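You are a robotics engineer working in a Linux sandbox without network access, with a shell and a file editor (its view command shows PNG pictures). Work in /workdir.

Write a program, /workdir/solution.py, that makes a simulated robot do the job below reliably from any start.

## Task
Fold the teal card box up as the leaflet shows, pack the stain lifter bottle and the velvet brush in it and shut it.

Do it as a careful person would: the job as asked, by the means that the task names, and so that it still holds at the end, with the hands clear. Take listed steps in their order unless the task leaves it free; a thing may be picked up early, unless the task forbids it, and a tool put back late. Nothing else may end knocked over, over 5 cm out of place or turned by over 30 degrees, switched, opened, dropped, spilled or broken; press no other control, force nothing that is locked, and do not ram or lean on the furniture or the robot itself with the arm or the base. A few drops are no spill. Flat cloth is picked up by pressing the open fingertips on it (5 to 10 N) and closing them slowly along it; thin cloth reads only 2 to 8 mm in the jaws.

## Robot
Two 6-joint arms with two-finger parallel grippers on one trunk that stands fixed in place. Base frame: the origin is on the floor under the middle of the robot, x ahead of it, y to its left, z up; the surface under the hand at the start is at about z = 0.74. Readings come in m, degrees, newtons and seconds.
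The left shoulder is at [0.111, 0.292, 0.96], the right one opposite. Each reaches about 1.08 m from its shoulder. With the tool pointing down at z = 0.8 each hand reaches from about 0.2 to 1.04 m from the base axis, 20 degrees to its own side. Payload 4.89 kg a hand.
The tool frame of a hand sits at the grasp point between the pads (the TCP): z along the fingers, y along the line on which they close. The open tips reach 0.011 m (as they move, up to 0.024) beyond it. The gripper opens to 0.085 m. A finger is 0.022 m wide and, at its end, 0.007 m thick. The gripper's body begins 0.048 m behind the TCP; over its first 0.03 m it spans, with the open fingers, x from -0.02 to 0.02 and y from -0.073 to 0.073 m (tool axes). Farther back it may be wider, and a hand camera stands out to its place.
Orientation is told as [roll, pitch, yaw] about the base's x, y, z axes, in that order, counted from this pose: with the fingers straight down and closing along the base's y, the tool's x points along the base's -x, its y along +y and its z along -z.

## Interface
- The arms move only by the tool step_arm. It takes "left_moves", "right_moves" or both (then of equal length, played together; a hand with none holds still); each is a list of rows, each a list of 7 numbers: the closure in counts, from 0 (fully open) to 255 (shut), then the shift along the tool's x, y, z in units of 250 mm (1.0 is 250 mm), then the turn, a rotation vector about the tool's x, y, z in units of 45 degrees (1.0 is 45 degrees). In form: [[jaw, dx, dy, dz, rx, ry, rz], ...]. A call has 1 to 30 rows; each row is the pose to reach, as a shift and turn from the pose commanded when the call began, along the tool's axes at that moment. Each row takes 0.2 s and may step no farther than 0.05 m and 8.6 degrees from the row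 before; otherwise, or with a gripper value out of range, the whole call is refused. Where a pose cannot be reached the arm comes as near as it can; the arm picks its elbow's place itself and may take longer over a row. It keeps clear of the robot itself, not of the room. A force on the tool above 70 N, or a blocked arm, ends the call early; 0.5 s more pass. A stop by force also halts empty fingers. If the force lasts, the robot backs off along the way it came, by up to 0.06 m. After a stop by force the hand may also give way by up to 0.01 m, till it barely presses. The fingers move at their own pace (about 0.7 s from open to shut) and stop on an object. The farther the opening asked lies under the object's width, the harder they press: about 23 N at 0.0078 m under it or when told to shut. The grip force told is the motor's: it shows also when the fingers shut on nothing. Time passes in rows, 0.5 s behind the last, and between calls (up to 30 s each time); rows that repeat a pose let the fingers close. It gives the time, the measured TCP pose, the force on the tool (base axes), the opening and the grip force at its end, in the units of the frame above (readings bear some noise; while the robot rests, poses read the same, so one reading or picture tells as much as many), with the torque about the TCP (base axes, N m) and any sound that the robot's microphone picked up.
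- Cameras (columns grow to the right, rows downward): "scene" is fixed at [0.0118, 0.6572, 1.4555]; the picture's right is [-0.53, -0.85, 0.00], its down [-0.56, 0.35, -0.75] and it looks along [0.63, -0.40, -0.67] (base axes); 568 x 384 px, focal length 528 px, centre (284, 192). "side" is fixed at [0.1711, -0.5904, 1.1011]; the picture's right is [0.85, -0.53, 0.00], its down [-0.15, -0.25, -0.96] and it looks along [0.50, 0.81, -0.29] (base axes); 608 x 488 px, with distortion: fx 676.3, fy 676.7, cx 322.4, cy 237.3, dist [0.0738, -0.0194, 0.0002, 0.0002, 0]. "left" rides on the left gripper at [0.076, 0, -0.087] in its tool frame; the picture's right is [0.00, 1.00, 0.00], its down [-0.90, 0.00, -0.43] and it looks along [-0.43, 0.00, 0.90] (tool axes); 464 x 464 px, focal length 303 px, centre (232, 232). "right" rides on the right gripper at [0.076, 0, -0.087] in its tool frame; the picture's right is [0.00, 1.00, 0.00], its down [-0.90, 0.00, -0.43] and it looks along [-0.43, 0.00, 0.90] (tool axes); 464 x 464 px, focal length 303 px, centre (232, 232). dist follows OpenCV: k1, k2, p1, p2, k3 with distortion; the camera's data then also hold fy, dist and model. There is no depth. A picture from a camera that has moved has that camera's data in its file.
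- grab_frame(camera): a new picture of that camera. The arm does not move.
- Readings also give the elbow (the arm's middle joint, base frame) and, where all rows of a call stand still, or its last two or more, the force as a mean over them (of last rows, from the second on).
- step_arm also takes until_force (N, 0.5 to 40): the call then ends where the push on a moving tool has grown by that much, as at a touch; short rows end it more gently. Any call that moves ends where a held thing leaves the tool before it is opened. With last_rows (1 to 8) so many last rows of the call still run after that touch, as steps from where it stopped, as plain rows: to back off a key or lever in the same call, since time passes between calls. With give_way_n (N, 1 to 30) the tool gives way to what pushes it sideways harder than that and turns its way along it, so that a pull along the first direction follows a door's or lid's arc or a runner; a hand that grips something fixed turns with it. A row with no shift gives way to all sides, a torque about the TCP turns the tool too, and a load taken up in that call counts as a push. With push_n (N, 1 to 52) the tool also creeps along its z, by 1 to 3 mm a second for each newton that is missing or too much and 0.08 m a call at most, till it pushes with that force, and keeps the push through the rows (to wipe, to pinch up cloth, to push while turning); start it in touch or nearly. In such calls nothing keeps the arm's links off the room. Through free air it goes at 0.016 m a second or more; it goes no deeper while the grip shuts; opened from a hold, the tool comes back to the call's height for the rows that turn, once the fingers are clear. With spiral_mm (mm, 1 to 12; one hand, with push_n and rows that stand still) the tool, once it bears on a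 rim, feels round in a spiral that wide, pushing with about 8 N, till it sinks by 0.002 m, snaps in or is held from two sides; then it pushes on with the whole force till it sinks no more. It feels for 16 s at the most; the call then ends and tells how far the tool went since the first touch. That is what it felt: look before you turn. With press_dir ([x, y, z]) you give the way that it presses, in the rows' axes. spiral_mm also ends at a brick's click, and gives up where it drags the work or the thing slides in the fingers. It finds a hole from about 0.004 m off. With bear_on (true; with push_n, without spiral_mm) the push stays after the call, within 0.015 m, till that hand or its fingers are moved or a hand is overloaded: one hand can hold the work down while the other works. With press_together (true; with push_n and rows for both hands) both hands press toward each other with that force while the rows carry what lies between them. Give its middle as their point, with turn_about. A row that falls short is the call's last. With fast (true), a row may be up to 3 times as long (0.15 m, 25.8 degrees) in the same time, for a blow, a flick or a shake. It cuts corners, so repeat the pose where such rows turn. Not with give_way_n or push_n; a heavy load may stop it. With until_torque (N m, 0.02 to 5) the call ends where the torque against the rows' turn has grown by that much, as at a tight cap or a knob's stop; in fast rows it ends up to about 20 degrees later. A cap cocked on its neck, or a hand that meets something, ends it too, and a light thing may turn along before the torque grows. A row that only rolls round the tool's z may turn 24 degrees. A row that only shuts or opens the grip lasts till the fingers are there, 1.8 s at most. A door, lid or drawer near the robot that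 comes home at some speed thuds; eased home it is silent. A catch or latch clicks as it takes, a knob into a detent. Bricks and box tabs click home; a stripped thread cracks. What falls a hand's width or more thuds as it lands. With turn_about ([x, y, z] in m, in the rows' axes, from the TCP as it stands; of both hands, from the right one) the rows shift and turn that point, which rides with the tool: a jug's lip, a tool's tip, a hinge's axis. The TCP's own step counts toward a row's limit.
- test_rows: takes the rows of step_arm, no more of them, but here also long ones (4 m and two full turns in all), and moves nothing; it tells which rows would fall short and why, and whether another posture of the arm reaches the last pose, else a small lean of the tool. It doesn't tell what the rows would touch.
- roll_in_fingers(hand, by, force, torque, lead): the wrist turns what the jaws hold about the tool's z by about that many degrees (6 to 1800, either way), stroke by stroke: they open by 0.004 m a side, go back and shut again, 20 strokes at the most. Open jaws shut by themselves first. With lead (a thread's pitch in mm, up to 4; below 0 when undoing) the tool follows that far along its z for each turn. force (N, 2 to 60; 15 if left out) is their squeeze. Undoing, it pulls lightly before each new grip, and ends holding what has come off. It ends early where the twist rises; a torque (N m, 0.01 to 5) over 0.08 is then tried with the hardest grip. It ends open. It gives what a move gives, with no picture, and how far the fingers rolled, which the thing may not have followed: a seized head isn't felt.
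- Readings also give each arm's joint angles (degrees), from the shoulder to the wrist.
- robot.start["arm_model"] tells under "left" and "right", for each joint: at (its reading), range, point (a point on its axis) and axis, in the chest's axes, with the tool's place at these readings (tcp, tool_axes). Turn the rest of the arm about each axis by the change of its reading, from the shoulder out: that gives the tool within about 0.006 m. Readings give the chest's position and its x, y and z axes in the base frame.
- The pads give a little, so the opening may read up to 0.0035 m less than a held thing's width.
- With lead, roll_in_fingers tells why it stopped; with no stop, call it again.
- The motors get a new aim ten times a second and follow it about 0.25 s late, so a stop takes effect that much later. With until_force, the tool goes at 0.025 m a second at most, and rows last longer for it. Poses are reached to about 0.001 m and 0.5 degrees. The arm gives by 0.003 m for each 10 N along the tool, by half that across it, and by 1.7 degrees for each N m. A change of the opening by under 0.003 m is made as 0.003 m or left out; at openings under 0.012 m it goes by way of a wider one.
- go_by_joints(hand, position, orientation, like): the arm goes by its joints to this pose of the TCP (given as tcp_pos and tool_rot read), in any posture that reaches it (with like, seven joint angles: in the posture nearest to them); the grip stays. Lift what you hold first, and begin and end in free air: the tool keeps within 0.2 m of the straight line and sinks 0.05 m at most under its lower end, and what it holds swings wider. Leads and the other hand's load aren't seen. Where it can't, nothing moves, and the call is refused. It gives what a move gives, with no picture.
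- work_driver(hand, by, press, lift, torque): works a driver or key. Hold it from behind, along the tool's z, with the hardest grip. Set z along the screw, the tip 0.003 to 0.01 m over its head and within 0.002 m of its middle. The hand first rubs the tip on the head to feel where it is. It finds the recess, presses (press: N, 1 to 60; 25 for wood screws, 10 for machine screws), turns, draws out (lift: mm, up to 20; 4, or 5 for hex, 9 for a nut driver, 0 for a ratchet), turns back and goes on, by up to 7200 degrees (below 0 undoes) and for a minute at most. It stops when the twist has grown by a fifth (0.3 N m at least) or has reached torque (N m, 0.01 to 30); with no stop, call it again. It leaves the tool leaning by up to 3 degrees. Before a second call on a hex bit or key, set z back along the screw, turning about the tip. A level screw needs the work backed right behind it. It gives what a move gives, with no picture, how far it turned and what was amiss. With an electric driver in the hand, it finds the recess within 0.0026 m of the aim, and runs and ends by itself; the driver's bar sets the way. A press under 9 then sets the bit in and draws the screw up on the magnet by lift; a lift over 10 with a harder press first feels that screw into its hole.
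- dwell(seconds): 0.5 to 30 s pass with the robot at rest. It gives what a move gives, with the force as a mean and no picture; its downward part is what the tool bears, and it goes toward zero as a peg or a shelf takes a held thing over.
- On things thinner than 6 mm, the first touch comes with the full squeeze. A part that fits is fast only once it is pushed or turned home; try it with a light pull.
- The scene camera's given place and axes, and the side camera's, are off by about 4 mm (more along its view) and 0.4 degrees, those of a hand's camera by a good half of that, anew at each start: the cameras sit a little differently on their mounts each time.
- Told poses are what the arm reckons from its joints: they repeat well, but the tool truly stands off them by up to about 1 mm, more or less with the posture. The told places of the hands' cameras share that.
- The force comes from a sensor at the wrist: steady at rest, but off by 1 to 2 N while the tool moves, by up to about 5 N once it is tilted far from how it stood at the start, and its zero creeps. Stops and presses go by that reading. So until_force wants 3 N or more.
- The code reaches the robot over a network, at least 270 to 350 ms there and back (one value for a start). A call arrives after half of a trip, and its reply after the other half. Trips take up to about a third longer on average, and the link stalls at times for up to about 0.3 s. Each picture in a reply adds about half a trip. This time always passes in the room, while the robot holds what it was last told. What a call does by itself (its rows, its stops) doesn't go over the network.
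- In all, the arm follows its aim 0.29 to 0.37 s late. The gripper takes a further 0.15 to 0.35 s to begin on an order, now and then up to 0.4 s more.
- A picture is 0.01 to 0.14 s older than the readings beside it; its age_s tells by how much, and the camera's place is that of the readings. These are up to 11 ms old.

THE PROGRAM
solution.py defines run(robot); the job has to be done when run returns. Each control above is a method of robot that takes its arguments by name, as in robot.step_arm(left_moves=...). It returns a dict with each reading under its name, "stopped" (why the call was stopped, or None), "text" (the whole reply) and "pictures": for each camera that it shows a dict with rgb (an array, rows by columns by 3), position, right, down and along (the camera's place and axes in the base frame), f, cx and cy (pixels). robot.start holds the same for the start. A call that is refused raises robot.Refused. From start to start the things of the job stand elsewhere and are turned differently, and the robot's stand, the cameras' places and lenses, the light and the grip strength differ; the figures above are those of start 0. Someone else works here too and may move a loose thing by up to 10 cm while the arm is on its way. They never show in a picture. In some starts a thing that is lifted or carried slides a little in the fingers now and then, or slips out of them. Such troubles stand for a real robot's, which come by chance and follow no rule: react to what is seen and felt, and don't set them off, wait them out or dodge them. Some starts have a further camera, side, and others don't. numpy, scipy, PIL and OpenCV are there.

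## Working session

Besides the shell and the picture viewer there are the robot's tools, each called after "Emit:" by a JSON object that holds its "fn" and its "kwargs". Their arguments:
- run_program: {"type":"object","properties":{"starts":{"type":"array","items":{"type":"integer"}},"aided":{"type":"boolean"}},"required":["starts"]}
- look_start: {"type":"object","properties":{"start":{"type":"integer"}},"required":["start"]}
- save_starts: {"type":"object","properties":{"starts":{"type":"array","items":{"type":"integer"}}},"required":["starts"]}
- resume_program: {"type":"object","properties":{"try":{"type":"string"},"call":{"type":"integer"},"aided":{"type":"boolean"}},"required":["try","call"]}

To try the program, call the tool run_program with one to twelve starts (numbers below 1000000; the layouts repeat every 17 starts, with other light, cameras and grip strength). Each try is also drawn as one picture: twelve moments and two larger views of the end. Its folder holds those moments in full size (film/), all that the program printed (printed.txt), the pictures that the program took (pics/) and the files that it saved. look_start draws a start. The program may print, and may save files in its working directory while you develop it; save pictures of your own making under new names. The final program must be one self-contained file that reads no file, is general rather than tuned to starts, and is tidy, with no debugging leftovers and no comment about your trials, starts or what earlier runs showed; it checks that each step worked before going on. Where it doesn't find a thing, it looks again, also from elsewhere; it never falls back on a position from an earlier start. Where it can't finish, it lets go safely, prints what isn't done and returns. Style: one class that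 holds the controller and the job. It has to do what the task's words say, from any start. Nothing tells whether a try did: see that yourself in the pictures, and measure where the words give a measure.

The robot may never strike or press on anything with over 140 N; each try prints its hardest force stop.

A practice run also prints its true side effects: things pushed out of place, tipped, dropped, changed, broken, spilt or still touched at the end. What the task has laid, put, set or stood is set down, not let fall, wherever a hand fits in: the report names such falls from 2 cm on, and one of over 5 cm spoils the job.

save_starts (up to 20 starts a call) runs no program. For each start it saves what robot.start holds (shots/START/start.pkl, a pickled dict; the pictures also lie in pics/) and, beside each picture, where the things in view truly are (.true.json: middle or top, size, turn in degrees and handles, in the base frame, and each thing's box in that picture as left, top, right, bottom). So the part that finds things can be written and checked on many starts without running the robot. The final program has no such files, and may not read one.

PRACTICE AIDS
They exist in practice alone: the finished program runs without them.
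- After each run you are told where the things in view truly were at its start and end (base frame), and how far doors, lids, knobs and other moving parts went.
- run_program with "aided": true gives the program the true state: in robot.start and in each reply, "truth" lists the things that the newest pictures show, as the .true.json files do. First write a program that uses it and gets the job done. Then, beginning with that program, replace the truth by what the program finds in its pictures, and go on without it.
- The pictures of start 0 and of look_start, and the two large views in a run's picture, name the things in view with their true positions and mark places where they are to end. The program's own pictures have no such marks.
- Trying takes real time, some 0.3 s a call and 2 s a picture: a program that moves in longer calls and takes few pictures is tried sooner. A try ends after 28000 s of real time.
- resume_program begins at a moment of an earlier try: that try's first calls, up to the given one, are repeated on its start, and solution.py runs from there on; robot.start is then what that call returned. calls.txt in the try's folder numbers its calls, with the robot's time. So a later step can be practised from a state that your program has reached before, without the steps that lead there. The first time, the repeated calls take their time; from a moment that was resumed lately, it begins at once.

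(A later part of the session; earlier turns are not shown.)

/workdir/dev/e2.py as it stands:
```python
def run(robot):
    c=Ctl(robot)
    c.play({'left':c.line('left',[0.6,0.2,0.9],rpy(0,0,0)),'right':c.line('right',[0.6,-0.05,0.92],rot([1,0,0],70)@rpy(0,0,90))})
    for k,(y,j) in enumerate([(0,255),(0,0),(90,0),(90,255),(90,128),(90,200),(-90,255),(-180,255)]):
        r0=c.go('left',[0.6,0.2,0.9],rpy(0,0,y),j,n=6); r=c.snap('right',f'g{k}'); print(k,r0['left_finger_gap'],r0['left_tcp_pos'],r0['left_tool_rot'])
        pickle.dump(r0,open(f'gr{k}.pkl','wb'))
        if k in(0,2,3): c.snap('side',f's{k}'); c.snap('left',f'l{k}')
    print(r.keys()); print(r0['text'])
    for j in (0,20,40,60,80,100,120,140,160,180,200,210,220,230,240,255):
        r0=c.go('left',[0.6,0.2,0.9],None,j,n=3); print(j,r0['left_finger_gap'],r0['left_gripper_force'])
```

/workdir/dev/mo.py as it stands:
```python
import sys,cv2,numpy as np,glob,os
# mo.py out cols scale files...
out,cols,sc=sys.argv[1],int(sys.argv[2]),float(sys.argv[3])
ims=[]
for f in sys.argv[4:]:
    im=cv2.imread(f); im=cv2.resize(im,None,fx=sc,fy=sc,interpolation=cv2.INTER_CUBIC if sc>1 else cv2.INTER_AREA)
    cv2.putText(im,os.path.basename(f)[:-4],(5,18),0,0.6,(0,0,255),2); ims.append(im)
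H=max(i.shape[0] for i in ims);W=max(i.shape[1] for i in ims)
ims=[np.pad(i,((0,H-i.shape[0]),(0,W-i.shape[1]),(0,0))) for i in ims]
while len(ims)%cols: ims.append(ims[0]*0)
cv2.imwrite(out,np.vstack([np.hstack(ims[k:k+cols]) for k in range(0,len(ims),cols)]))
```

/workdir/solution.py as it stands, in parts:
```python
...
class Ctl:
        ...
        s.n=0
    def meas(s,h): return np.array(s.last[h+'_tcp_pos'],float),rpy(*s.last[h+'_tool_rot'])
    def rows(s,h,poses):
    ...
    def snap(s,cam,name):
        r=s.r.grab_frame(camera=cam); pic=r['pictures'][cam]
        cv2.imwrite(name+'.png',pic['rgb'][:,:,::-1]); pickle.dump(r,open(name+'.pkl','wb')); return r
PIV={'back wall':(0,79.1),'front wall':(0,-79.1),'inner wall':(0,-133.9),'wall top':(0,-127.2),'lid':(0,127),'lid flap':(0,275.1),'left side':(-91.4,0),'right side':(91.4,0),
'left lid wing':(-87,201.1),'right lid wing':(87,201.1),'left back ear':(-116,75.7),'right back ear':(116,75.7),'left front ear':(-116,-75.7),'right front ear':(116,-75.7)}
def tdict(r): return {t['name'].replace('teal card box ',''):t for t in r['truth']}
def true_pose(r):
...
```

View /workdir/dev/a.png

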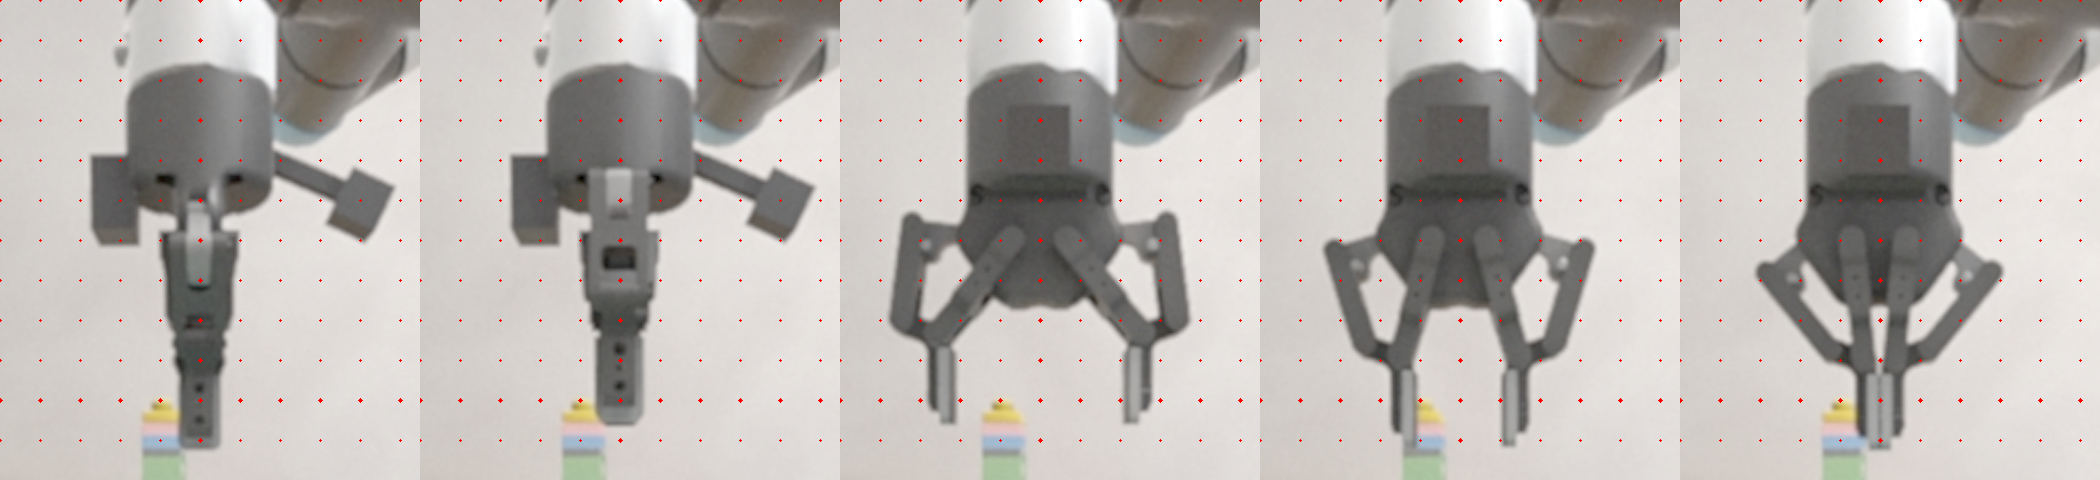

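```bash
cd /workdir; cat > dev/lib.py <<'E'
import numpy as np, cv2, pickle, builtins
from scipy.spatial.transform import Rotation as Rot
np.set_printoptions(precision=4,suppress=True,linewidth=200)
_log=open('log.txt','w')
def print(*a,**k): builtins.print(*a,**k,file=_log); _log.flush()
R0=np.diag([-1.,1.,-1.]); Z=np.array([0,0,1.])
def rpy(r,p,y): return Rot.from_euler('xyz',[r,p,y],degrees=True).as_matrix()@R0
def rot(axis,deg):
    a=np.array(axis,float); return Rot.from_rotvec(a/np.linalg.norm(a)*np.radians(deg)).as_matrix()
def tool(z,x):
    z=np.array(z,float);z/=np.linalg.norm(z);x=np.array(x,float);x=x-z*(x@z);x/=np.linalg.norm(x)
    return np.stack([x,np.cross(z,x),z],1)
def sd(a): return np.sin(np.radians(a))
def cd(a): return np.cos(np.radians(a))
def tipz(g): return 11+np.sqrt(57.5**2-(g/2-5.6)**2)-44
def jaw(g): return float(np.clip(255*(1-g/85.3),0,255))
def V(*a): return np.array(a,float)
PIV={'back wall':(0,79.1),'front wall':(0,-79.1),'left side':(-91.4,0),'right side':(91.4,0)}
FLAT={'lid':(0,127),'lid flap':(0,275.1),'inner wall':(0,-133.9)}
def tdict(r): return {t['name'].replace('teal card box ',''):t for t in r['truth']}
class Box:
    def __init__(s,robot):
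        s.r=robot; s.last=robot.start; s.retrue()
        s.F,s.B=('right','left') if s.det>0 else ('left','right')
        s.jaw={h:(255 if s.last[h+'_finger_gap']<0.002 else jaw(s.last[h+'_finger_gap']*1000)) for h in('left','right')}
        s.cmd={h:s.meas(h) for h in('left','right')}
        print('box',s.c,s.yaw)
    def retrue(s):
        T=tdict(s.last); A=[];B=[]
        for n,p in {**PIV,**FLAT}.items():
            if n in T and (n in PIV or abs(T[n]['pivot'][2]-0.7415)<0.0011): A.append(V(*p)/1000);B.append(T[n]['pivot'][:2])
        if 'teal card box' in T: A.append((0,0));B.append(T['teal card box']['centre'][:2])
        A=np.array(A);B=np.array(B);a=A-A.mean(0);b=B-B.mean(0)
        s.yaw=np.degrees(np.arctan2((a[:,0]*b[:,1]-a[:,1]*b[:,0]).sum(),(a*b).sum()))
        R=rot(Z,s.yaw); s.setpose(B.mean(0)-R[:2,:2]@A.mean(0),s.yaw)
    def setpose(s,c,yaw):
        s.yaw=yaw; R=rot(Z,yaw); s.c=np.r_[c[:2],0.74]; s.det=1 if R[0,0]>0 else -1; s.M=R@np.diag([s.det,1,1])
    def meas(s,h): return np.array(s.last[h+'_tcp_pos'],float),rpy(*s.last[h+'_tool_rot'])
    def rows(s,h,poses):
        p0,Ra=s.cmd[h]
        return [[float(v) for v in [j,*(Ra.T@(p-p0)/0.25),*(np.degrees(Rot.from_matrix(Ra.T@R).as_rotvec())/45)]] for p,R,j in poses]
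    def play(s,tr,**kw):
        n=max(len(v) for v in tr.values())
        tr={h:v+[v[-1]]*(n-len(v)) for h,v in tr.items()}
        for k in range(0,n,30):
            s.last=s.r.step_arm(**{h+'_moves':s.rows(h,v[k:k+30]) for h,v in tr.items()},**kw)
            for h,v in tr.items():
                p,R,j=v[k:k+30][-1]; s.cmd[h]=(p,R); s.jaw[h]=j
            for l in s.last['text'].split('\n'):
                if 'sound' in l or 'heard' in l or 'reach' in l or 'click' in l: print('   >>',l[:200])
            if 'out of reach' in s.last['text']: raise RuntimeError('reach')
            if s.last['stopped']:
                print('  stop:',s.last['stopped'][:150])
                for h in tr: s.cmd[h]=s.meas(h)
                break
        return s.last
    def seg(s,st,p,R,j,v=40,w=8,n=1):
        p0,Ra,_=st; rv=Rot.from_matrix(Ra.T@R).as_rotvec()
        n=int(max(n,np.ceil(np.linalg.norm(p-p0)*1000/v),np.ceil(np.degrees(np.linalg.norm(rv))/w)))
        return [(p0+(p-p0)*t,Ra@Rot.from_rotvec(rv*t).as_matrix(),j) for t in np.arange(1,n+1)/n]
    def W(s,pt,Rb,off):
        return s.c+s.M@(np.array(pt,float)-Rb@np.array(off,float))/1000,s.M@Rb@np.diag([1,s.det,1])
    def way(s,h,pts,Rb,off=(0,0,24.2),j=None,v=40,n=1,st=None):
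        st=s.cmd[h]+(s.jaw[h],) if st is None else st; j=st[2] if j is None else j; tr=[]
        for i,p in enumerate(pts):
            tr+=s.seg(st,*s.W(p,Rb[i] if isinstance(Rb,list) else Rb,off),j,v=v,n=n); st=tr[-1]
        return tr
    def go(s,h,pts,Rb,off=(0,0,24.2),j=None,v=40,n=1,tag=None,**kw):
        s.play({h:s.way(h,pts,Rb,off,j,v,n)},**kw)
        if tag: s.show(tag,h,off)
    def where(s,h,off=(0,0,24.2)):
        p,R=s.meas(h); return s.M.T@((p-s.c)*1000+R@(np.array(off)*[1,s.det,1]))
    def show(s,tag,h,off=(0,0,24.2)):
        T=tdict(s.last); b=T.get('teal card box',{})
        sh=lambda n:''.join(w[0] for w in n.split())+(n[-1] if n.startswith('lid') else '')
        print(f"{tag:10s} t{s.last['time_s']:6.1f} at",s.where(h,off).round(1),'F',(s.M.T@s.last[h+'_force']).round(1),'g',s.last[h+'_finger_gap'],' '.join(f"{sh(n)}={t['now']}" for n,t in sorted(T.items()) if abs(t.get('now',0))>0.7),'|',b.get('centre'),b.get('yaw'),b.get('tilt'))
    def snap(s,cam,name):
        r=s.r.grab_frame(camera=cam); pic=r['pictures'][cam]; r['read']={k:v for k,v in s.last.items() if k not in('pictures','truth')}
        cv2.imwrite(name+'.png',pic['rgb'][:,:,::-1]); pickle.dump(r,open(name+'.pkl','wb')); return r
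    def dwell(s,t): s.last=s.r.dwell(seconds=t)
    def lift(s,h,hinge,out,L,Rb,of,top,push=10,drop=13,hold=0,tag=''):
        hinge=V(*hinge);out=V(*out);P=lambda a,b:hinge+out*a+Z*b
        s.go(h,[P(L+7,70),P(L+7,8),P(L+7,-0.5)],Rb,of)
        s.go(h,[P(L-push,-0.5)]+[P((L-push)*cd(t),-0.5+(L-push)*sd(t)) for t in np.linspace(0,50,8)[1:]],Rb,of,v=5.5,tag=tag+'lifted')
        s.go(h,[P(L+4,(L-push)*sd(50)),P(L+4,2)],Rb,of,v=15,tag='off'); s.retrue_keep(hinge)
        P=lambda a,b:hinge+out*a+Z*b
        r=L-drop
        arc=lambda t:P((L-1)*cd(t)+1.5*sd(t),max(2,1.5+L*sd(t)-drop)) if t<90 else P(r*cd(t)+1.5*sd(t),1.5+r*sd(t)-1.5*cd(t))
        s.go(h,[arc(t) for t in np.linspace(20,top,14)],Rb,of,tag='over')
        if hold: s.dwell(hold); s.show('held',h,of)
        s.go(h,[arc(t) for t in np.linspace(top,50,6)[1:]]+[P(L*cd(50)+5,65)],Rb,of,tag='free')
    def retrue_keep(s,_): s.retrue()
E
cat > dev/e5.py <<'E'
def run(robot):
    c=Box(robot); F,B=c.F,c.B
    RV=tool([0,0,-1],[-1,0,0]); oh=(0,7,24.2)
    RB=tool([0,-sd(15),-cd(15)],[-1,0,0]); RFr=tool([0,sd(15),-cd(15)],[-1,0,0])
    c.play({F:c.way(F,[[0,-50,150],[0,-50,10]],RV,j=255),B:c.way(B,[[0,220,150],[0,220,10]],RV,j=255)})
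    c.play({F:c.way(F,[[0,-50,-1]],RV,n=3),B:c.way(B,[[0,220,-1]],RV,n=3)}); c.show('F',F);c.show('B',B)
    c.setpose([0.60,0.26],180)
    c.play({F:c.way(F,[[0,-50,-1]],RV,n=10),B:c.way(B,[[0,220,-1]],RV,n=10)}); c.show('F',F);c.show('B',B)
    RH=tool([0,-sd(30),-cd(30)],[-1,0,0])
    c.play({F:c.way(F,[[0,-50,70],[-150,-10,70]],RV),B:c.way(B,[[0,220,50]],RV)}); c.retrue()
    c.snap('side','s0')
    c.go(B,[[0,50,30],[0,50,6]],RH,oh); c.go(B,[[0,50,-16]],RH,oh,n=4,tag='hold')
    c.retrue()
    c.lift(F,[-91.4,-10,0],[-1,0,0],48,RV,(-11,0,24.2),138,hold=0)
    c.retrue()
    c.go(F,[[-100,-50,70],[100,-50,70]],RV)
    c.lift(F,[91.4,-10,0],[1,0,0],48,RV,(11,0,24.2),138,hold=8)
    c.retrue(); c.show('hold',B,oh); c.snap('side','s1')
    for sg in (1,-1):
        def E(a,r=42,d=13): return [sg*(94+r*-sd(a)+d*cd(a)),-75.7-r*cd(a)-d*sd(a),16]
        c.go(F,[np.r_[E(-20)[:2],70],E(-20)],RV)
        for a0,a1 in ((-20,45),(45,90),(90,125),(125,155)):
            c.go(F,[E(a) for a in np.linspace(a0,a1,6)[1:]],RV,tag=f'ear {a1}')
        c.go(F,[E(a) for a in np.linspace(155,60,8)[1:]]+[np.r_[E(60)[:2],75]],RV,tag='ear free')
        c.retrue()
    c.go(F,[[0,-190,75]],RV)
    c.snap('side','s2');c.snap('scene','s3');c.snap(F,'s4');c.snap(B,'s5')
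    print({h:(c.cmd[h][0]-c.meas(h)[0]) for h in c.cmd})
E
cat dev/lib.py dev/e5.py > solution.py
```

```text
(no output)
```

Emit:
{"fn": "run_program", "kwargs": {"starts": [4], "aided": true}}

```text
start 4: the program ran to its end; ended at 81 s after 37 calls; force stops 1, the hardest at 70 N; side effects: care box is still touched; picture: runs/010_start4/film.png
truly, at the start (base frame, m): teal card box middle [0.632, 0.276, 0.741], turned -175.0 degrees; stain lifter bottle middle [0.557, 0.537, 0.75], turned 8.0 degrees; teal card box inside top [0.632, 0.274, 0.743], turned -175.0 degrees; velvet brush middle [0.729, -0.105, 0.751], turned 94.0 degrees; teal card box right front ear middle [0.507, 0.369, 0.741], turned to -0.0 degrees (shut 90.0, open 0.0); teal card box inner wall middle [0.617, 0.433, 0.741], turned to 0.0 degrees (shut 90.0, open 0.0); teal card box wall top middle [0.62, 0.406, 0.741], turned to -0.0 degrees (shut 90.0, open 0.0); teal card box front wall middle [0.622, 0.379, 0.741], turned to -0.0 degrees (shut 90.0, open 0.0); teal card box lid flap middle [0.66, -0.018, 0.741], turned to 0.0 degrees (shut 90.0, open 0.0); scrap tray middle [0.535, 0.715, 0.755], turned -90.0 degrees; teal card box right lid wing middle [0.546, 0.063, 0.741], turned to 0.0 degrees (shut 90.0, open 0.0); teal card box right side middle [0.517, 0.265, 0.741], turned to 0.0 degrees (shut 90.0, open 0.0); teal card box lid middle [0.651, 0.075, 0.741], turned to 0.0 degrees (shut 90.0, open 0.0); teal card box right back ear middle [0.527, 0.163, 0.741], turned to 0.0 degrees (shut 90.0, open 0.0); teal card box back wall middle [0.642, 0.173, 0.741], turned to -0.0 degrees (shut 90.0, open 0.0); teal card box left lid wing middle [0.756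, 0.082, 0.741], turned to 0.0 degrees (shut 90.0, open 0.0)
truly, at the end (base frame, m): teal card box middle [0.627, 0.237, 0.741], turned 176.0 degrees; stain lifter bottle middle [0.557, 0.537, 0.75], turned 8.0 degrees; teal card box inside top [0.627, 0.235, 0.743], turned 176.0 degrees; velvet brush middle [0.729, -0.105, 0.751], turned 94.0 degrees; teal card box back wall middle [0.619, 0.134, 0.741], turned to 0.0 degrees (shut 90.0, open 0.0); teal card box right side middle [0.522, 0.245, 0.762], turned to 56.3 degrees (shut 90.0, open 0.0); teal card box inner wall middle [0.639, 0.394, 0.742], turned to -0.0 degrees (shut 90.0, open 0.0); teal card box left side middle [0.725, 0.229, 0.765], turned to 74.8 degrees (shut 90.0, open 0.0); teal card box wall top middle [0.637, 0.367, 0.742], turned to 0.6 degrees (shut 90.0, open 0.0); teal card box right back ear middle [0.514, 0.142, 0.761], turned to -0.9 degrees (shut 90.0, open 0.0); teal card box right front ear middle [0.552, 0.32, 0.778], turned to 87.2 degrees (shut 90.0, open 0.0); teal card box front wall middle [0.635, 0.34, 0.742], turned to 0.3 degrees (shut 90.0, open 0.0); teal card box left back ear middle [0.717, 0.127, 0.765], turned to -0.7 degrees (shut 90.0, open 0.0); teal card box left front ear middle [0.703, 0.313, 0.772], turned to 79.2 degrees (shut 90.0, open 0.0); teal card box lid middle [0.612, 0.036, 0.741], turned to -0.0 degrees (shut 90.0, open 0.0); teal card box right lid wing middle [0.507, 0.041, 0.742], turned to 0.2 degrees (shut 90.0, open 0.0)
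truly, parts that move: teal card box right front ear turns from 90 (shut) to 0 (open) degrees: -0 at the start, -1.5 to 170.2 on the way, 87.2 at the end; teal card box inner wall turns from 90 (shut) to 0 (open) degrees: 0 at the start, 0 to 0 on the way, -0 at the end; teal card box wall top turns from 90 (shut) to 0 (open) degrees: -0 at the start, -0 to 0.6 on the way, 0.6 at the end; teal card box front wall turns from 90 (shut) to 0 (open) degrees: -0 at the start, -0 to 0.6 on the way, 0.3 at the end; teal card box lid flap turns from 90 (shut) to 0 (open) degrees: 0 at the start, 0 to 0.2 on the way, 0.2 at the end; teal card box right lid wing turns from 90 (shut) to 0 (open) degrees: 0 at the start, 0 to 0.2 on the way, 0.2 at the end; teal card box right side turns from 90 (shut) to 0 (open) degrees: 0 at the start, 0 to 134.7 on the way, 56.3 at the end; teal card box lid turns from 90 (shut) to 0 (open) degrees: 0 at the start, -0.5 to 0 on the way, -0 at the end
```

```bash
cd /workdir; d=$(dev/L); cat $d/log.txt; tail -1 $d/calls.txt;  python3 dev/mo.py dev/a.png 3 1 $d/s[0-9].png
```

```text
box [0.6321 0.2758 0.74  ] -174.5605123119805
F          t   4.5 at [  0.1 -50.3   2.4] F [-2.4  0.2  8.4] g 0.0  | [0.632, 0.276, 0.741] -175.0 0
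B          t   4.5 at [ -0.2 219.7   2.6] F [-2.2  1.2  8.2] g 0.0  | [0.632, 0.276, 0.741] -175.0 0
F          t   7.5 at [  2.  -51.2   2.3] F [ 2.5 -1.   7.3] g 0.0  | [0.611, 0.265, 0.741] -178.0 0
B          t   7.5 at [  1.9 219.2   2.8] F [ 2.9 -1.   7.3] g 0.0  | [0.611, 0.265, 0.741] -178.0 0
hold       t  13.9 at [-0.3 49.8 -0.3] F [-9.7  4.9 29.5] g 0.0  | [0.611, 0.265, 0.741] -178.0 0
lifted     t  18.7 at [-122.   -11.2   30.3] F [-19.2  -3.9   8.9] g 0.0 rs=39.6 | [0.617, 0.265, 0.741] -179.0 0
off        t  20.4 at [-143.7   -9.9    2.3] F [-0.4 -0.   0.4] g 0.0 rs=15.0 | [0.617, 0.265, 0.741] -179.0 0
over       t  24.1 at [-66.6 -10.5  27.3] F [-4.   1.6  3.7] g 0.0 rbe=-0.8 rs=134.7 | [0.617, 0.265, 0.741] -179.0 0
free       t  26.3 at [-127.7  -10.5   64.7] F [-0.2  0.2 -0.5] g 0.0 rbe=-1.0 rfe=-1.0 rs=68.4 | [0.617, 0.265, 0.741] -179.0 0
lifted     t  34.6 at [116.  -10.4  28.1] F [-0.1 -0.   0.1] g 0.0 ls=8.0 rbe=-1.0 rfe=-1.0 rs=68.3 | [0.612, 0.265, 0.741] -178.0 0
off        t  36.3 at [143.8 -10.5   2. ] F [-0.8  0.1  0.1] g 0.0 ls=8.0 rbe=-1.0 rfe=-1.0 rs=68.3 | [0.612, 0.265, 0.741] -178.0 0
over       t  40.0 at [ 67.5 -10.4  27.8] F [2.9 0.3 2.6] g 0.0 ls=133.8 rbe=-1.0 rs=68.3 | [0.612, 0.265, 0.741] -178.0 0
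held       t  48.8 at [ 67.3 -10.6  27.3] F [2.7 0.2 2.9] g 0.0 ls=134.6 rbe=-1.0 rs=68.3 | [0.612, 0.266, 0.741] -178.0 0
free       t  51.0 at [127.2  -9.9  64.6] F [-0.6 -0.1 -0.9] g 0.0 lbe=-0.8 ls=79.4 rbe=-1.0 rfe=-1.0 rs=68.3 | [0.612, 0.266, 0.741] -178.0 0
hold       t  51.0 at [-0.6 50.4 -0.1] F [-5.8  2.5 28.1] g 0.0 lbe=-0.8 ls=79.4 rbe=-1.0 rfe=-1.0 rs=68.3 | [0.612, 0.266, 0.741] -178.0 0
ear 45     t  55.4 at [  74.  -115.4   15.4] F [ 0.2 -0.6 -0.1] g 0.0 lfe=44.0 ls=91.6 rbe=-1.0 rfe=-1.0 rs=68.3 | [0.612, 0.266, 0.741] -178.0 0
ear 90     t  57.3 at [ 52.  -89.8  15.8] F [ 0.1 -1.1 -0.2] g 0.0 lfe=91.6 ls=91.0 rbe=-1.0 rfe=-1.0 rs=68.2 | [0.612, 0.266, 0.741] -178.0 0
ear 125    t  59.2 at [ 52.3 -63.3  15.4] F [-0.4 -0.7 -0.1] g 0.0 lfe=127.5 ls=82.6 rbe=-1.0 rfe=-1.0 rs=68.2 | [0.612, 0.266, 0.741] -178.0 0
ear 155    t  61.1 at [ 64.3 -43.6  15.9] F [-1.1 -0.3 -0.7] g 0.0 lfe=154.0 ls=75.0 rbe=-1.0 rfe=-1.0 rs=68.2 | [0.612, 0.266, 0.741] -178.0 0
ear free   t  63.8 at [  64.  -108.3   74.8] F [-0.6  0.8 -0.8] g 0.0 lfe=79.6 ls=74.8 rbe=-1.0 rfe=-1.0 rs=68.2 | [0.612, 0.266, 0.741] -178.0 0
  stop: stopped in row 7 (left hand): the force on the tool passed its limit at 70 N (the readings are from after the stop); the commanded pose is now the mea
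ear 45     t  68.9 at [ -72.8 -114.1   15.8] F [-1.   0.1 -1.1] g 0.0 lfe=79.3 ls=74.8 rbe=-1.0 rfe=10.9 rs=76.3 | [0.626, 0.248, 0.741] 172.0 0
ear 90     t  70.8 at [-51.6 -88.   16.3] F [-1.1 -2.1 -0.7] g 0.0 lfe=79.3 ls=74.8 rbe=-0.9 rfe=75.9 rs=91.1 | [0.627, 0.248, 0.741] 172.0 0
ear 125    t  72.7 at [-51.8 -62.1  16.2] F [-0.1 -1.8 -0.1] g 0.0 lfe=79.2 ls=74.8 rbe=-0.9 rfe=113.5 rs=75.4 | [0.627, 0.237, 0.741] 176.0 0
ear 155    t  74.6 at [-64.3 -42.9  16.3] F [ 0.7 -0.4  0.8] g 0.0 lfe=79.2 ls=74.8 rbe=-0.9 rfe=170.2 rs=55.7 | [0.627, 0.237, 0.741] 176.0 0
ear free   t  77.4 at [ -64.3 -107.4   75.4] F [ 0.1  0.4 -0.9] g 0.0 lfe=79.2 ls=74.8 rbe=-0.9 rfe=87.2 rs=56.3 | [0.627, 0.237, 0.741] 176.0 0
{'left': array([-0.0008,  0.0001, -0.0002]), 'right': array([-0.0018,  0.    , -0.017 ])}
37 80.6 s grab_frame
```

View /workdir/dev/a.png

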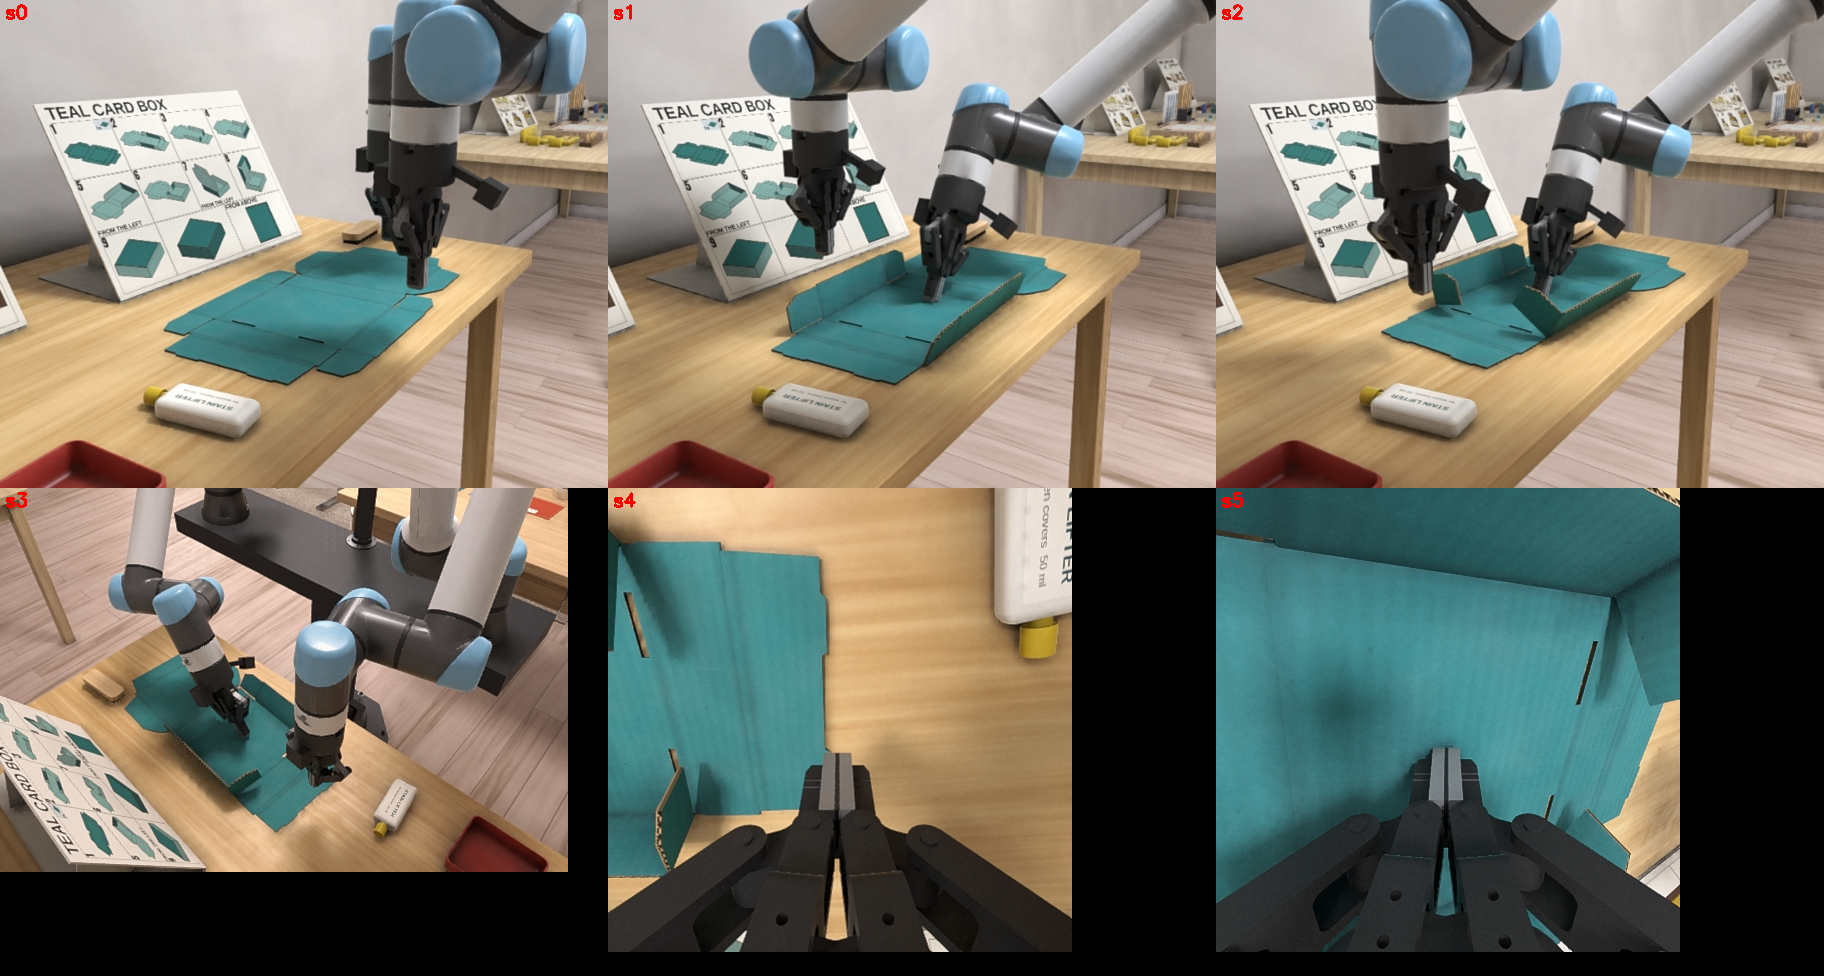

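```bash
cd /workdir; cat > dev/e5.py <<'E'
def run(robot):
    c=Box(robot); F,B=c.F,c.B
    RV=tool([0,0,-1],[-1,0,0]); oh=(0,7,24.2)
    c.play({F:c.way(F,[[0,-50,150],[0,-50,10]],RV,j=255),B:c.way(B,[[0,220,150],[0,220,10]],RV,j=255)})
    c.play({F:c.way(F,[[0,-50,1]],RV,n=3),B:c.way(B,[[0,220,1]],RV,n=3)}); c.show('F',F);c.show('B',B)
    c.setpose([0.60,0.26],180)
    c.play({F:c.way(F,[[0,-50,1]],RV,n=4),B:c.way(B,[[0,220,1]],RV,n=4)}); c.show('F',F);c.show('B',B)
    RH=tool([0,-sd(30),-cd(30)],[-1,0,0])
    c.play({F:c.way(F,[[0,-50,70],[-150,-10,70]],RV),B:c.way(B,[[0,220,50]],RV)}); c.retrue()
    c.snap('side','s0')
    c.go(B,[[0,50,30],[0,50,6]],RH,oh); c.go(B,[[0,50,-20]],RH,oh,n=4,tag='hold')
    c.retrue()
    c.lift(F,[-91.4,-10,0],[-1,0,0],48,RV,(-11,0,24.2),141,hold=3)
    c.retrue()
    c.go(F,[[-100,-50,70],[100,-50,70]],RV)
    c.lift(F,[91.4,-10,0],[1,0,0],48,RV,(11,0,24.2),141,push=12,hold=25)
    c.retrue(); c.show('hold',B,oh)
    for sg in (1,-1):
        def E(a,r=42,d=13): return [sg*(94+r*-sd(a)+d*cd(a)),-75.7-r*cd(a)-d*sd(a),16]
        c.go(F,[[sg*130,-118,70],[sg*130,-118,16]],RV)
        c.go(F,[E(a) for a in np.linspace(0,145,14)],RV,tag='ear'); c.dwell(2)
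        c.go(F,[E(a) for a in np.linspace(145,60,6)[1:]]+[np.r_[E(60)[:2],75]],RV,tag='ear free')
        c.retrue()
    c.go(F,[[0,-190,75]],RV)
    c.snap('side','s2');c.snap('scene','s3')
    print({h:(c.cmd[h][0]-c.meas(h)[0]) for h in c.cmd}); pickle.dump(c.cmd,open('cmd.pkl','wb'))
    of=(0,7,24.2); L=100; push=7
    P=lambda a,b:V(0,-79.1-a,b)
    c.go(F,[P(L+7,8),P(L+7,-0.5)],RV,of)
    c.go(F,[P(L-push,-0.5)],RV,of,v=5.5,tag='pushed')
    for t0,t1 in ((0,12),(12,24),(24,40)):
        c.go(F,[P((L-push-t*0.05)*cd(t),-0.5+(L-push-t*0.05)*sd(t)) for t in np.linspace(t0,t1,5)[1:]],RV,of,tag='lifted')
    c.dwell(2)
    c.go(F,[P(L+6,(L-push)*sd(40)),P(L+6,2)],RV,of,v=20,tag='off'); c.retrue()
    c.snap('side','s4')
    arc=lambda t:P((L-1)*cd(t)+1.5*sd(t),max(2,1.5+L*sd(t)-15))
    for t0,t1 in ((10,45),(45,70),(70,90),(90,100)):
        c.go(F,[arc(t) for t in np.linspace(t0,t1,6)[1:]],RV,of,tag=f'up {t1}')
    c.snap('side','s5')
E
cat dev/lib.py dev/e5.py > solution.py
```

```text
(no output)
```

Emit:
{"fn": "run_program", "kwargs": {"starts": [4], "aided": true}}

```text
start 4: the program ran to its end; ended at 120 s after 44 calls; force stops 0; side effects: care box is still touched; picture: runs/011_start4/film.png
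truly, at the start (base frame, m): teal card box middle [0.632, 0.276, 0.741], turned -175.0 degrees; stain lifter bottle middle [0.557, 0.537, 0.75], turned 8.0 degrees; teal card box inside top [0.632, 0.274, 0.743], turned -175.0 degrees; velvet brush middle [0.729, -0.105, 0.751], turned 94.0 degrees; teal card box right front ear middle [0.507, 0.369, 0.741], turned to -0.0 degrees (shut 90.0, open 0.0); teal card box inner wall middle [0.617, 0.433, 0.741], turned to 0.0 degrees (shut 90.0, open 0.0); teal card box wall top middle [0.62, 0.406, 0.741], turned to -0.0 degrees (shut 90.0, open 0.0); teal card box front wall middle [0.622, 0.379, 0.741], turned to -0.0 degrees (shut 90.0, open 0.0); teal card box lid flap middle [0.66, -0.018, 0.741], turned to 0.0 degrees (shut 90.0, open 0.0); scrap tray middle [0.535, 0.715, 0.755], turned -90.0 degrees; teal card box right lid wing middle [0.546, 0.063, 0.741], turned to 0.0 degrees (shut 90.0, open 0.0); teal card box right side middle [0.517, 0.265, 0.741], turned to 0.0 degrees (shut 90.0, open 0.0); teal card box lid middle [0.651, 0.075, 0.741], turned to 0.0 degrees (shut 90.0, open 0.0); teal card box right back ear middle [0.527, 0.163, 0.741], turned to 0.0 degrees (shut 90.0, open 0.0); teal card box back wall middle [0.642, 0.173, 0.741], turned to -0.0 degrees (shut 90.0, open 0.0); teal card box left lid wing middle [0.756, 0.082, 0.741], turned to 0.0 degrees (shut 90.0, open 0.0)
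truly, at the end (base frame, m): teal card box middle [0.617, 0.268, 0.741], turned -176.0 degrees; stain lifter bottle middle [0.557, 0.537, 0.75], turned 8.0 degrees; teal card box inside top [0.617, 0.266, 0.743], turned -176.0 degrees; velvet brush middle [0.729, -0.105, 0.751], turned 94.0 degrees; teal card box back wall middle [0.624, 0.165, 0.742], turned to 0.6 degrees (shut 90.0, open 0.0); teal card box right front ear middle [0.542, 0.343, 0.772], turned to 81.4 degrees (shut 90.0, open 0.0); teal card box left front ear middle [0.679, 0.352, 0.771], turned to 81.8 degrees (shut 90.0, open 0.0); teal card box right back ear middle [0.527, 0.159, 0.765], turned to -0.6 degrees (shut 90.0, open 0.0); teal card box left back ear middle [0.72, 0.172, 0.765], turned to -1.0 degrees (shut 90.0, open 0.0); teal card box right side middle [0.52, 0.261, 0.765], turned to 76.3 degrees (shut 90.0, open 0.0); teal card box left side middle [0.713, 0.275, 0.765], turned to 78.5 degrees (shut 90.0, open 0.0); teal card box front wall middle [0.609, 0.371, 0.742], turned to 0.0 degrees (shut 90.0, open 0.0); teal card box wall top middle [0.608, 0.398, 0.742], turned to 4.7 degrees (shut 90.0, open 0.0); teal card box inner wall middle [0.606, 0.425, 0.743], turned to -1.6 degrees (shut 90.0, open 0.0); teal card box lid middle [0.631, 0.067, 0.742], turned to -0.6 degrees (shut 90.0, open 0.0); teal card box right lid wing middle [0.526, 0.057, 0.742], turned to 0.1 degrees (shut 90.0, open 0.0)
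truly, parts that move: teal card box right front ear turns from 90 (shut) to 0 (open) degrees: -0 at the start, -6.9 to 144.8 on the way, 81.4 at the end; teal card box inner wall turns from 90 (shut) to 0 (open) degrees: 0 at the start, -1.6 to 14.4 on the way, -1.6 at the end; teal card box wall top turns from 90 (shut) to 0 (open) degrees: -0 at the start, -0 to 15.4 on the way, 4.7 at the end; teal card box front wall turns from 90 (shut) to 0 (open) degrees: -0 at the start, -0 to 8.5 on the way, 0 at the end; teal card box lid flap turns from 90 (shut) to 0 (open) degrees: 0 at the start, 0 to 0.1 on the way, 0.1 at the end; teal card box right lid wing turns from 90 (shut) to 0 (open) degrees: 0 at the start, 0 to 0.2 on the way, 0.1 at the end; teal card box right side turns from 90 (shut) to 0 (open) degrees: 0 at the start, 0 to 137.9 on the way, 76.3 at the end; teal card box lid turns from 90 (shut) to 0 (open) degrees: 0 at the start, -0.7 to 0 on the way, -0.6 at the end
```

```bash
cd /workdir; d=$(dev/L); cat $d/log.txt; grep grab $d/calls.txt;  python3 dev/mo.py dev/a.png 2 1 $d/s[2-9].png
```

```text
box [0.6321 0.2758 0.74  ] -174.5605123119805
F          t   4.5 at [  0.2 -50.4   2.5] F [-1.   0.4  3.6] g 0.0  | [0.632, 0.276, 0.741] -175.0 0
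B          t   4.5 at [ -0.2 219.7   2.6] F [-2.2  0.9  5.3] g 0.0  | [0.632, 0.276, 0.741] -175.0 0
F          t   6.2 at [  0.7 -51.1   2.4] F [ 1.8 -0.5  4.7] g 0.0  | [0.615, 0.267, 0.741] -176.0 0
B          t   6.2 at [ -0.1 219.7   2.9] F [ 1.4 -1.1  4.8] g 0.0  | [0.615, 0.267, 0.741] -176.0 0
hold       t  12.7 at [ 0.1 50.  -0.3] F [-10.9   6.8  36.1] g 0.0  | [0.615, 0.267, 0.741] -176.0 0
lifted     t  18.4 at [-122.9  -11.6   29.2] F [-22.   -4.4  10.6] g 0.0 rs=38.3 | [0.621, 0.268, 0.741] -177.0 0
off        t  20.1 at [-142.7  -10.     1.4] F [-0.6  0.2  0.3] g 0.0 rs=14.3 | [0.621, 0.268, 0.741] -177.0 0
over       t  23.8 at [-66.3 -10.5  25.9] F [-6.7  0.8  5.3] g 0.0 rbe=-3.7 rfe=-3.7 rs=136.9 | [0.621, 0.268, 0.741] -177.0 0
held       t  27.6 at [-65.8 -10.4  25.5] F [-5.6  0.5  4.4] g 0.0 rbe=-6.9 rfe=-6.9 rs=137.9 | [0.621, 0.268, 0.741] -177.0 0
free       t  29.7 at [-127.   -10.5   64.8] F [-0.7 -0.2 -0.6] g 0.0 rs=78.5 | [0.621, 0.268, 0.741] -177.0 0
lifted     t  38.2 at [121.  -12.4  33. ] F [16.3 -5.1  8.5] g 0.0 ls=43.7 rs=78.4 | [0.615, 0.268, 0.741] -176.0 0
off        t  40.8 at [143.  -10.5   1. ] F [-0.4  0.3 -0.5] g 0.0 ls=17.8 rs=78.4 | [0.615, 0.268, 0.741] -176.0 0
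over       t  44.5 at [ 67.3 -10.5  27. ] F [3.8 0.5 4.8] g 0.0 lbe=-1.5 lfe=-1.4 ls=135.3 rs=78.4 | [0.615, 0.268, 0.741] -176.0 0
held       t  70.3 at [ 67.1 -10.8  26.6] F [ 3.2 -0.5  4.3] g 0.0 lbe=-3.6 lfe=-3.6 ls=136.3 rs=78.4 | [0.616, 0.269, 0.741] -176.0 0
free       t  72.4 at [127.4 -10.8  64.3] F [-0.2 -0.  -0.5] g 0.0 lbe=-1.0 lfe=-1.0 ls=81.1 rs=78.4 | [0.616, 0.269, 0.741] -176.0 0
hold       t  72.4 at [-0.2 49.8 -0.3] F [-5.7  2.7 33.6] g 0.0 lbe=-1.0 lfe=-1.0 ls=81.1 rs=78.4 | [0.616, 0.269, 0.741] -176.0 0
ear        t  78.0 at [ 59.3 -49.8  15.1] F [-0.7 -0.5 -0.5] g 0.0 lbe=-1.0 lfe=145.8 ls=80.7 rs=78.4 | [0.616, 0.269, 0.741] -176.0 0
ear free   t  83.1 at [  64.6 -109.1   75.1] F [-0.4  0.6 -0.7] g 0.0 lbe=-1.0 lfe=81.9 ls=78.5 rs=78.4 | [0.616, 0.269, 0.741] -176.0 0
ear        t  89.2 at [-58.4 -49.5  15.3] F [ 0.4 -0.4 -0.5] g 0.0 lbe=-1.0 lfe=81.9 ls=78.5 rfe=144.8 rs=77.4 | [0.616, 0.269, 0.741] -176.0 0
ear free   t  94.4 at [ -64.  -108.9   74.9] F [-0.5  0.4 -0.7] g 0.0 lbe=-1.0 lfe=81.9 ls=78.5 rfe=81.4 rs=76.3 | [0.616, 0.269, 0.741] -176.0 0
{'left': array([-0.    ,  0.0002, -0.0005]), 'right': array([-0.0018, -0.0013, -0.0194])}
pushed     t 100.8 at [   0.4 -177.7   -0.5] F [ -1.2 -14.5   0. ] g 0.0 lbe=-1.0 lfe=81.9 ls=78.5 rfe=81.4 rs=76.3 | [0.616, 0.269, 0.741] -176.0 0
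lifted     t 102.5 at [   0.5 -173.7   19.3] F [ -2.1 -12.5   1.7] g 0.0 fw=2.0 iw=9.6 lbe=-1.0 lfe=81.9 ls=78.5 rfe=81.4 rs=76.3 wt=9.9 | [0.616, 0.268, 0.741] -176.0 0
lifted     t 104.2 at [   0.8 -166.4   37.6] F [-1.4 -9.6  2.6] g 0.0 fw=8.5 iw=14.4 lbe=-1.0 lfe=81.9 ls=78.5 rfe=81.4 rs=76.3 wt=15.4 | [0.617, 0.268, 0.741] -176.0 0
lifted     t 105.9 at [  -0.1 -148.4   57.9] F [-0.2 -0.  -0.6] g 0.0 iw=-1.6 lbe=-1.0 lfe=81.8 ls=78.5 rfe=81.4 rs=76.3 wt=4.7 | [0.617, 0.268, 0.741] -176.0 0
off        t 110.6 at [   0.  -185.4    1.5] F [-0.4  0.3 -0.6] g 0.0 iw=-1.6 lbe=-1.0 lfe=81.8 ls=78.5 rfe=81.4 rs=76.3 wt=4.7 | [0.617, 0.268, 0.741] -176.0 0
up 45      t 113.0 at [   0.2 -150.    57.1] F [ 0.2  0.  -0.7] g 0.0 iw=-1.6 lbe=-1.0 lfe=81.8 ls=78.5 rfe=81.4 rs=76.3 wt=4.7 | [0.617, 0.268, 0.741] -176.0 0
up 70      t 115.1 at [  -0.2 -114.6   80.8] F [-0.2 -0.1 -0.4] g 0.0 iw=-1.6 lbe=-1.0 lfe=81.8 ls=78.5 rfe=81.4 rs=76.3 wt=4.7 | [0.617, 0.268, 0.741] -176.0 0
up 90      t 117.0 at [  0.1 -80.8  86.5] F [-0.4 -0.4 -0.5] g 0.0 iw=-1.6 lbe=-1.0 lfe=81.8 ls=78.5 rfe=81.4 rs=76.3 wt=4.7 | [0.617, 0.268, 0.741] -176.0 0
up 100     t 118.9 at [  0.1 -63.2  84.9] F [-0.6  0.1 -0.2] g 0.0 iw=-1.6 lbe=-1.0 lfe=81.8 ls=78.5 rfe=81.4 rs=76.3 wt=4.7 | [0.617, 0.268, 0.741] -176.0 0
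5 8.7 s grab_frame
30 97.1 s grab_frame
31 97.6 s grab_frame
39 110.9 s grab_frame
44 119.3 s grab_frame
```

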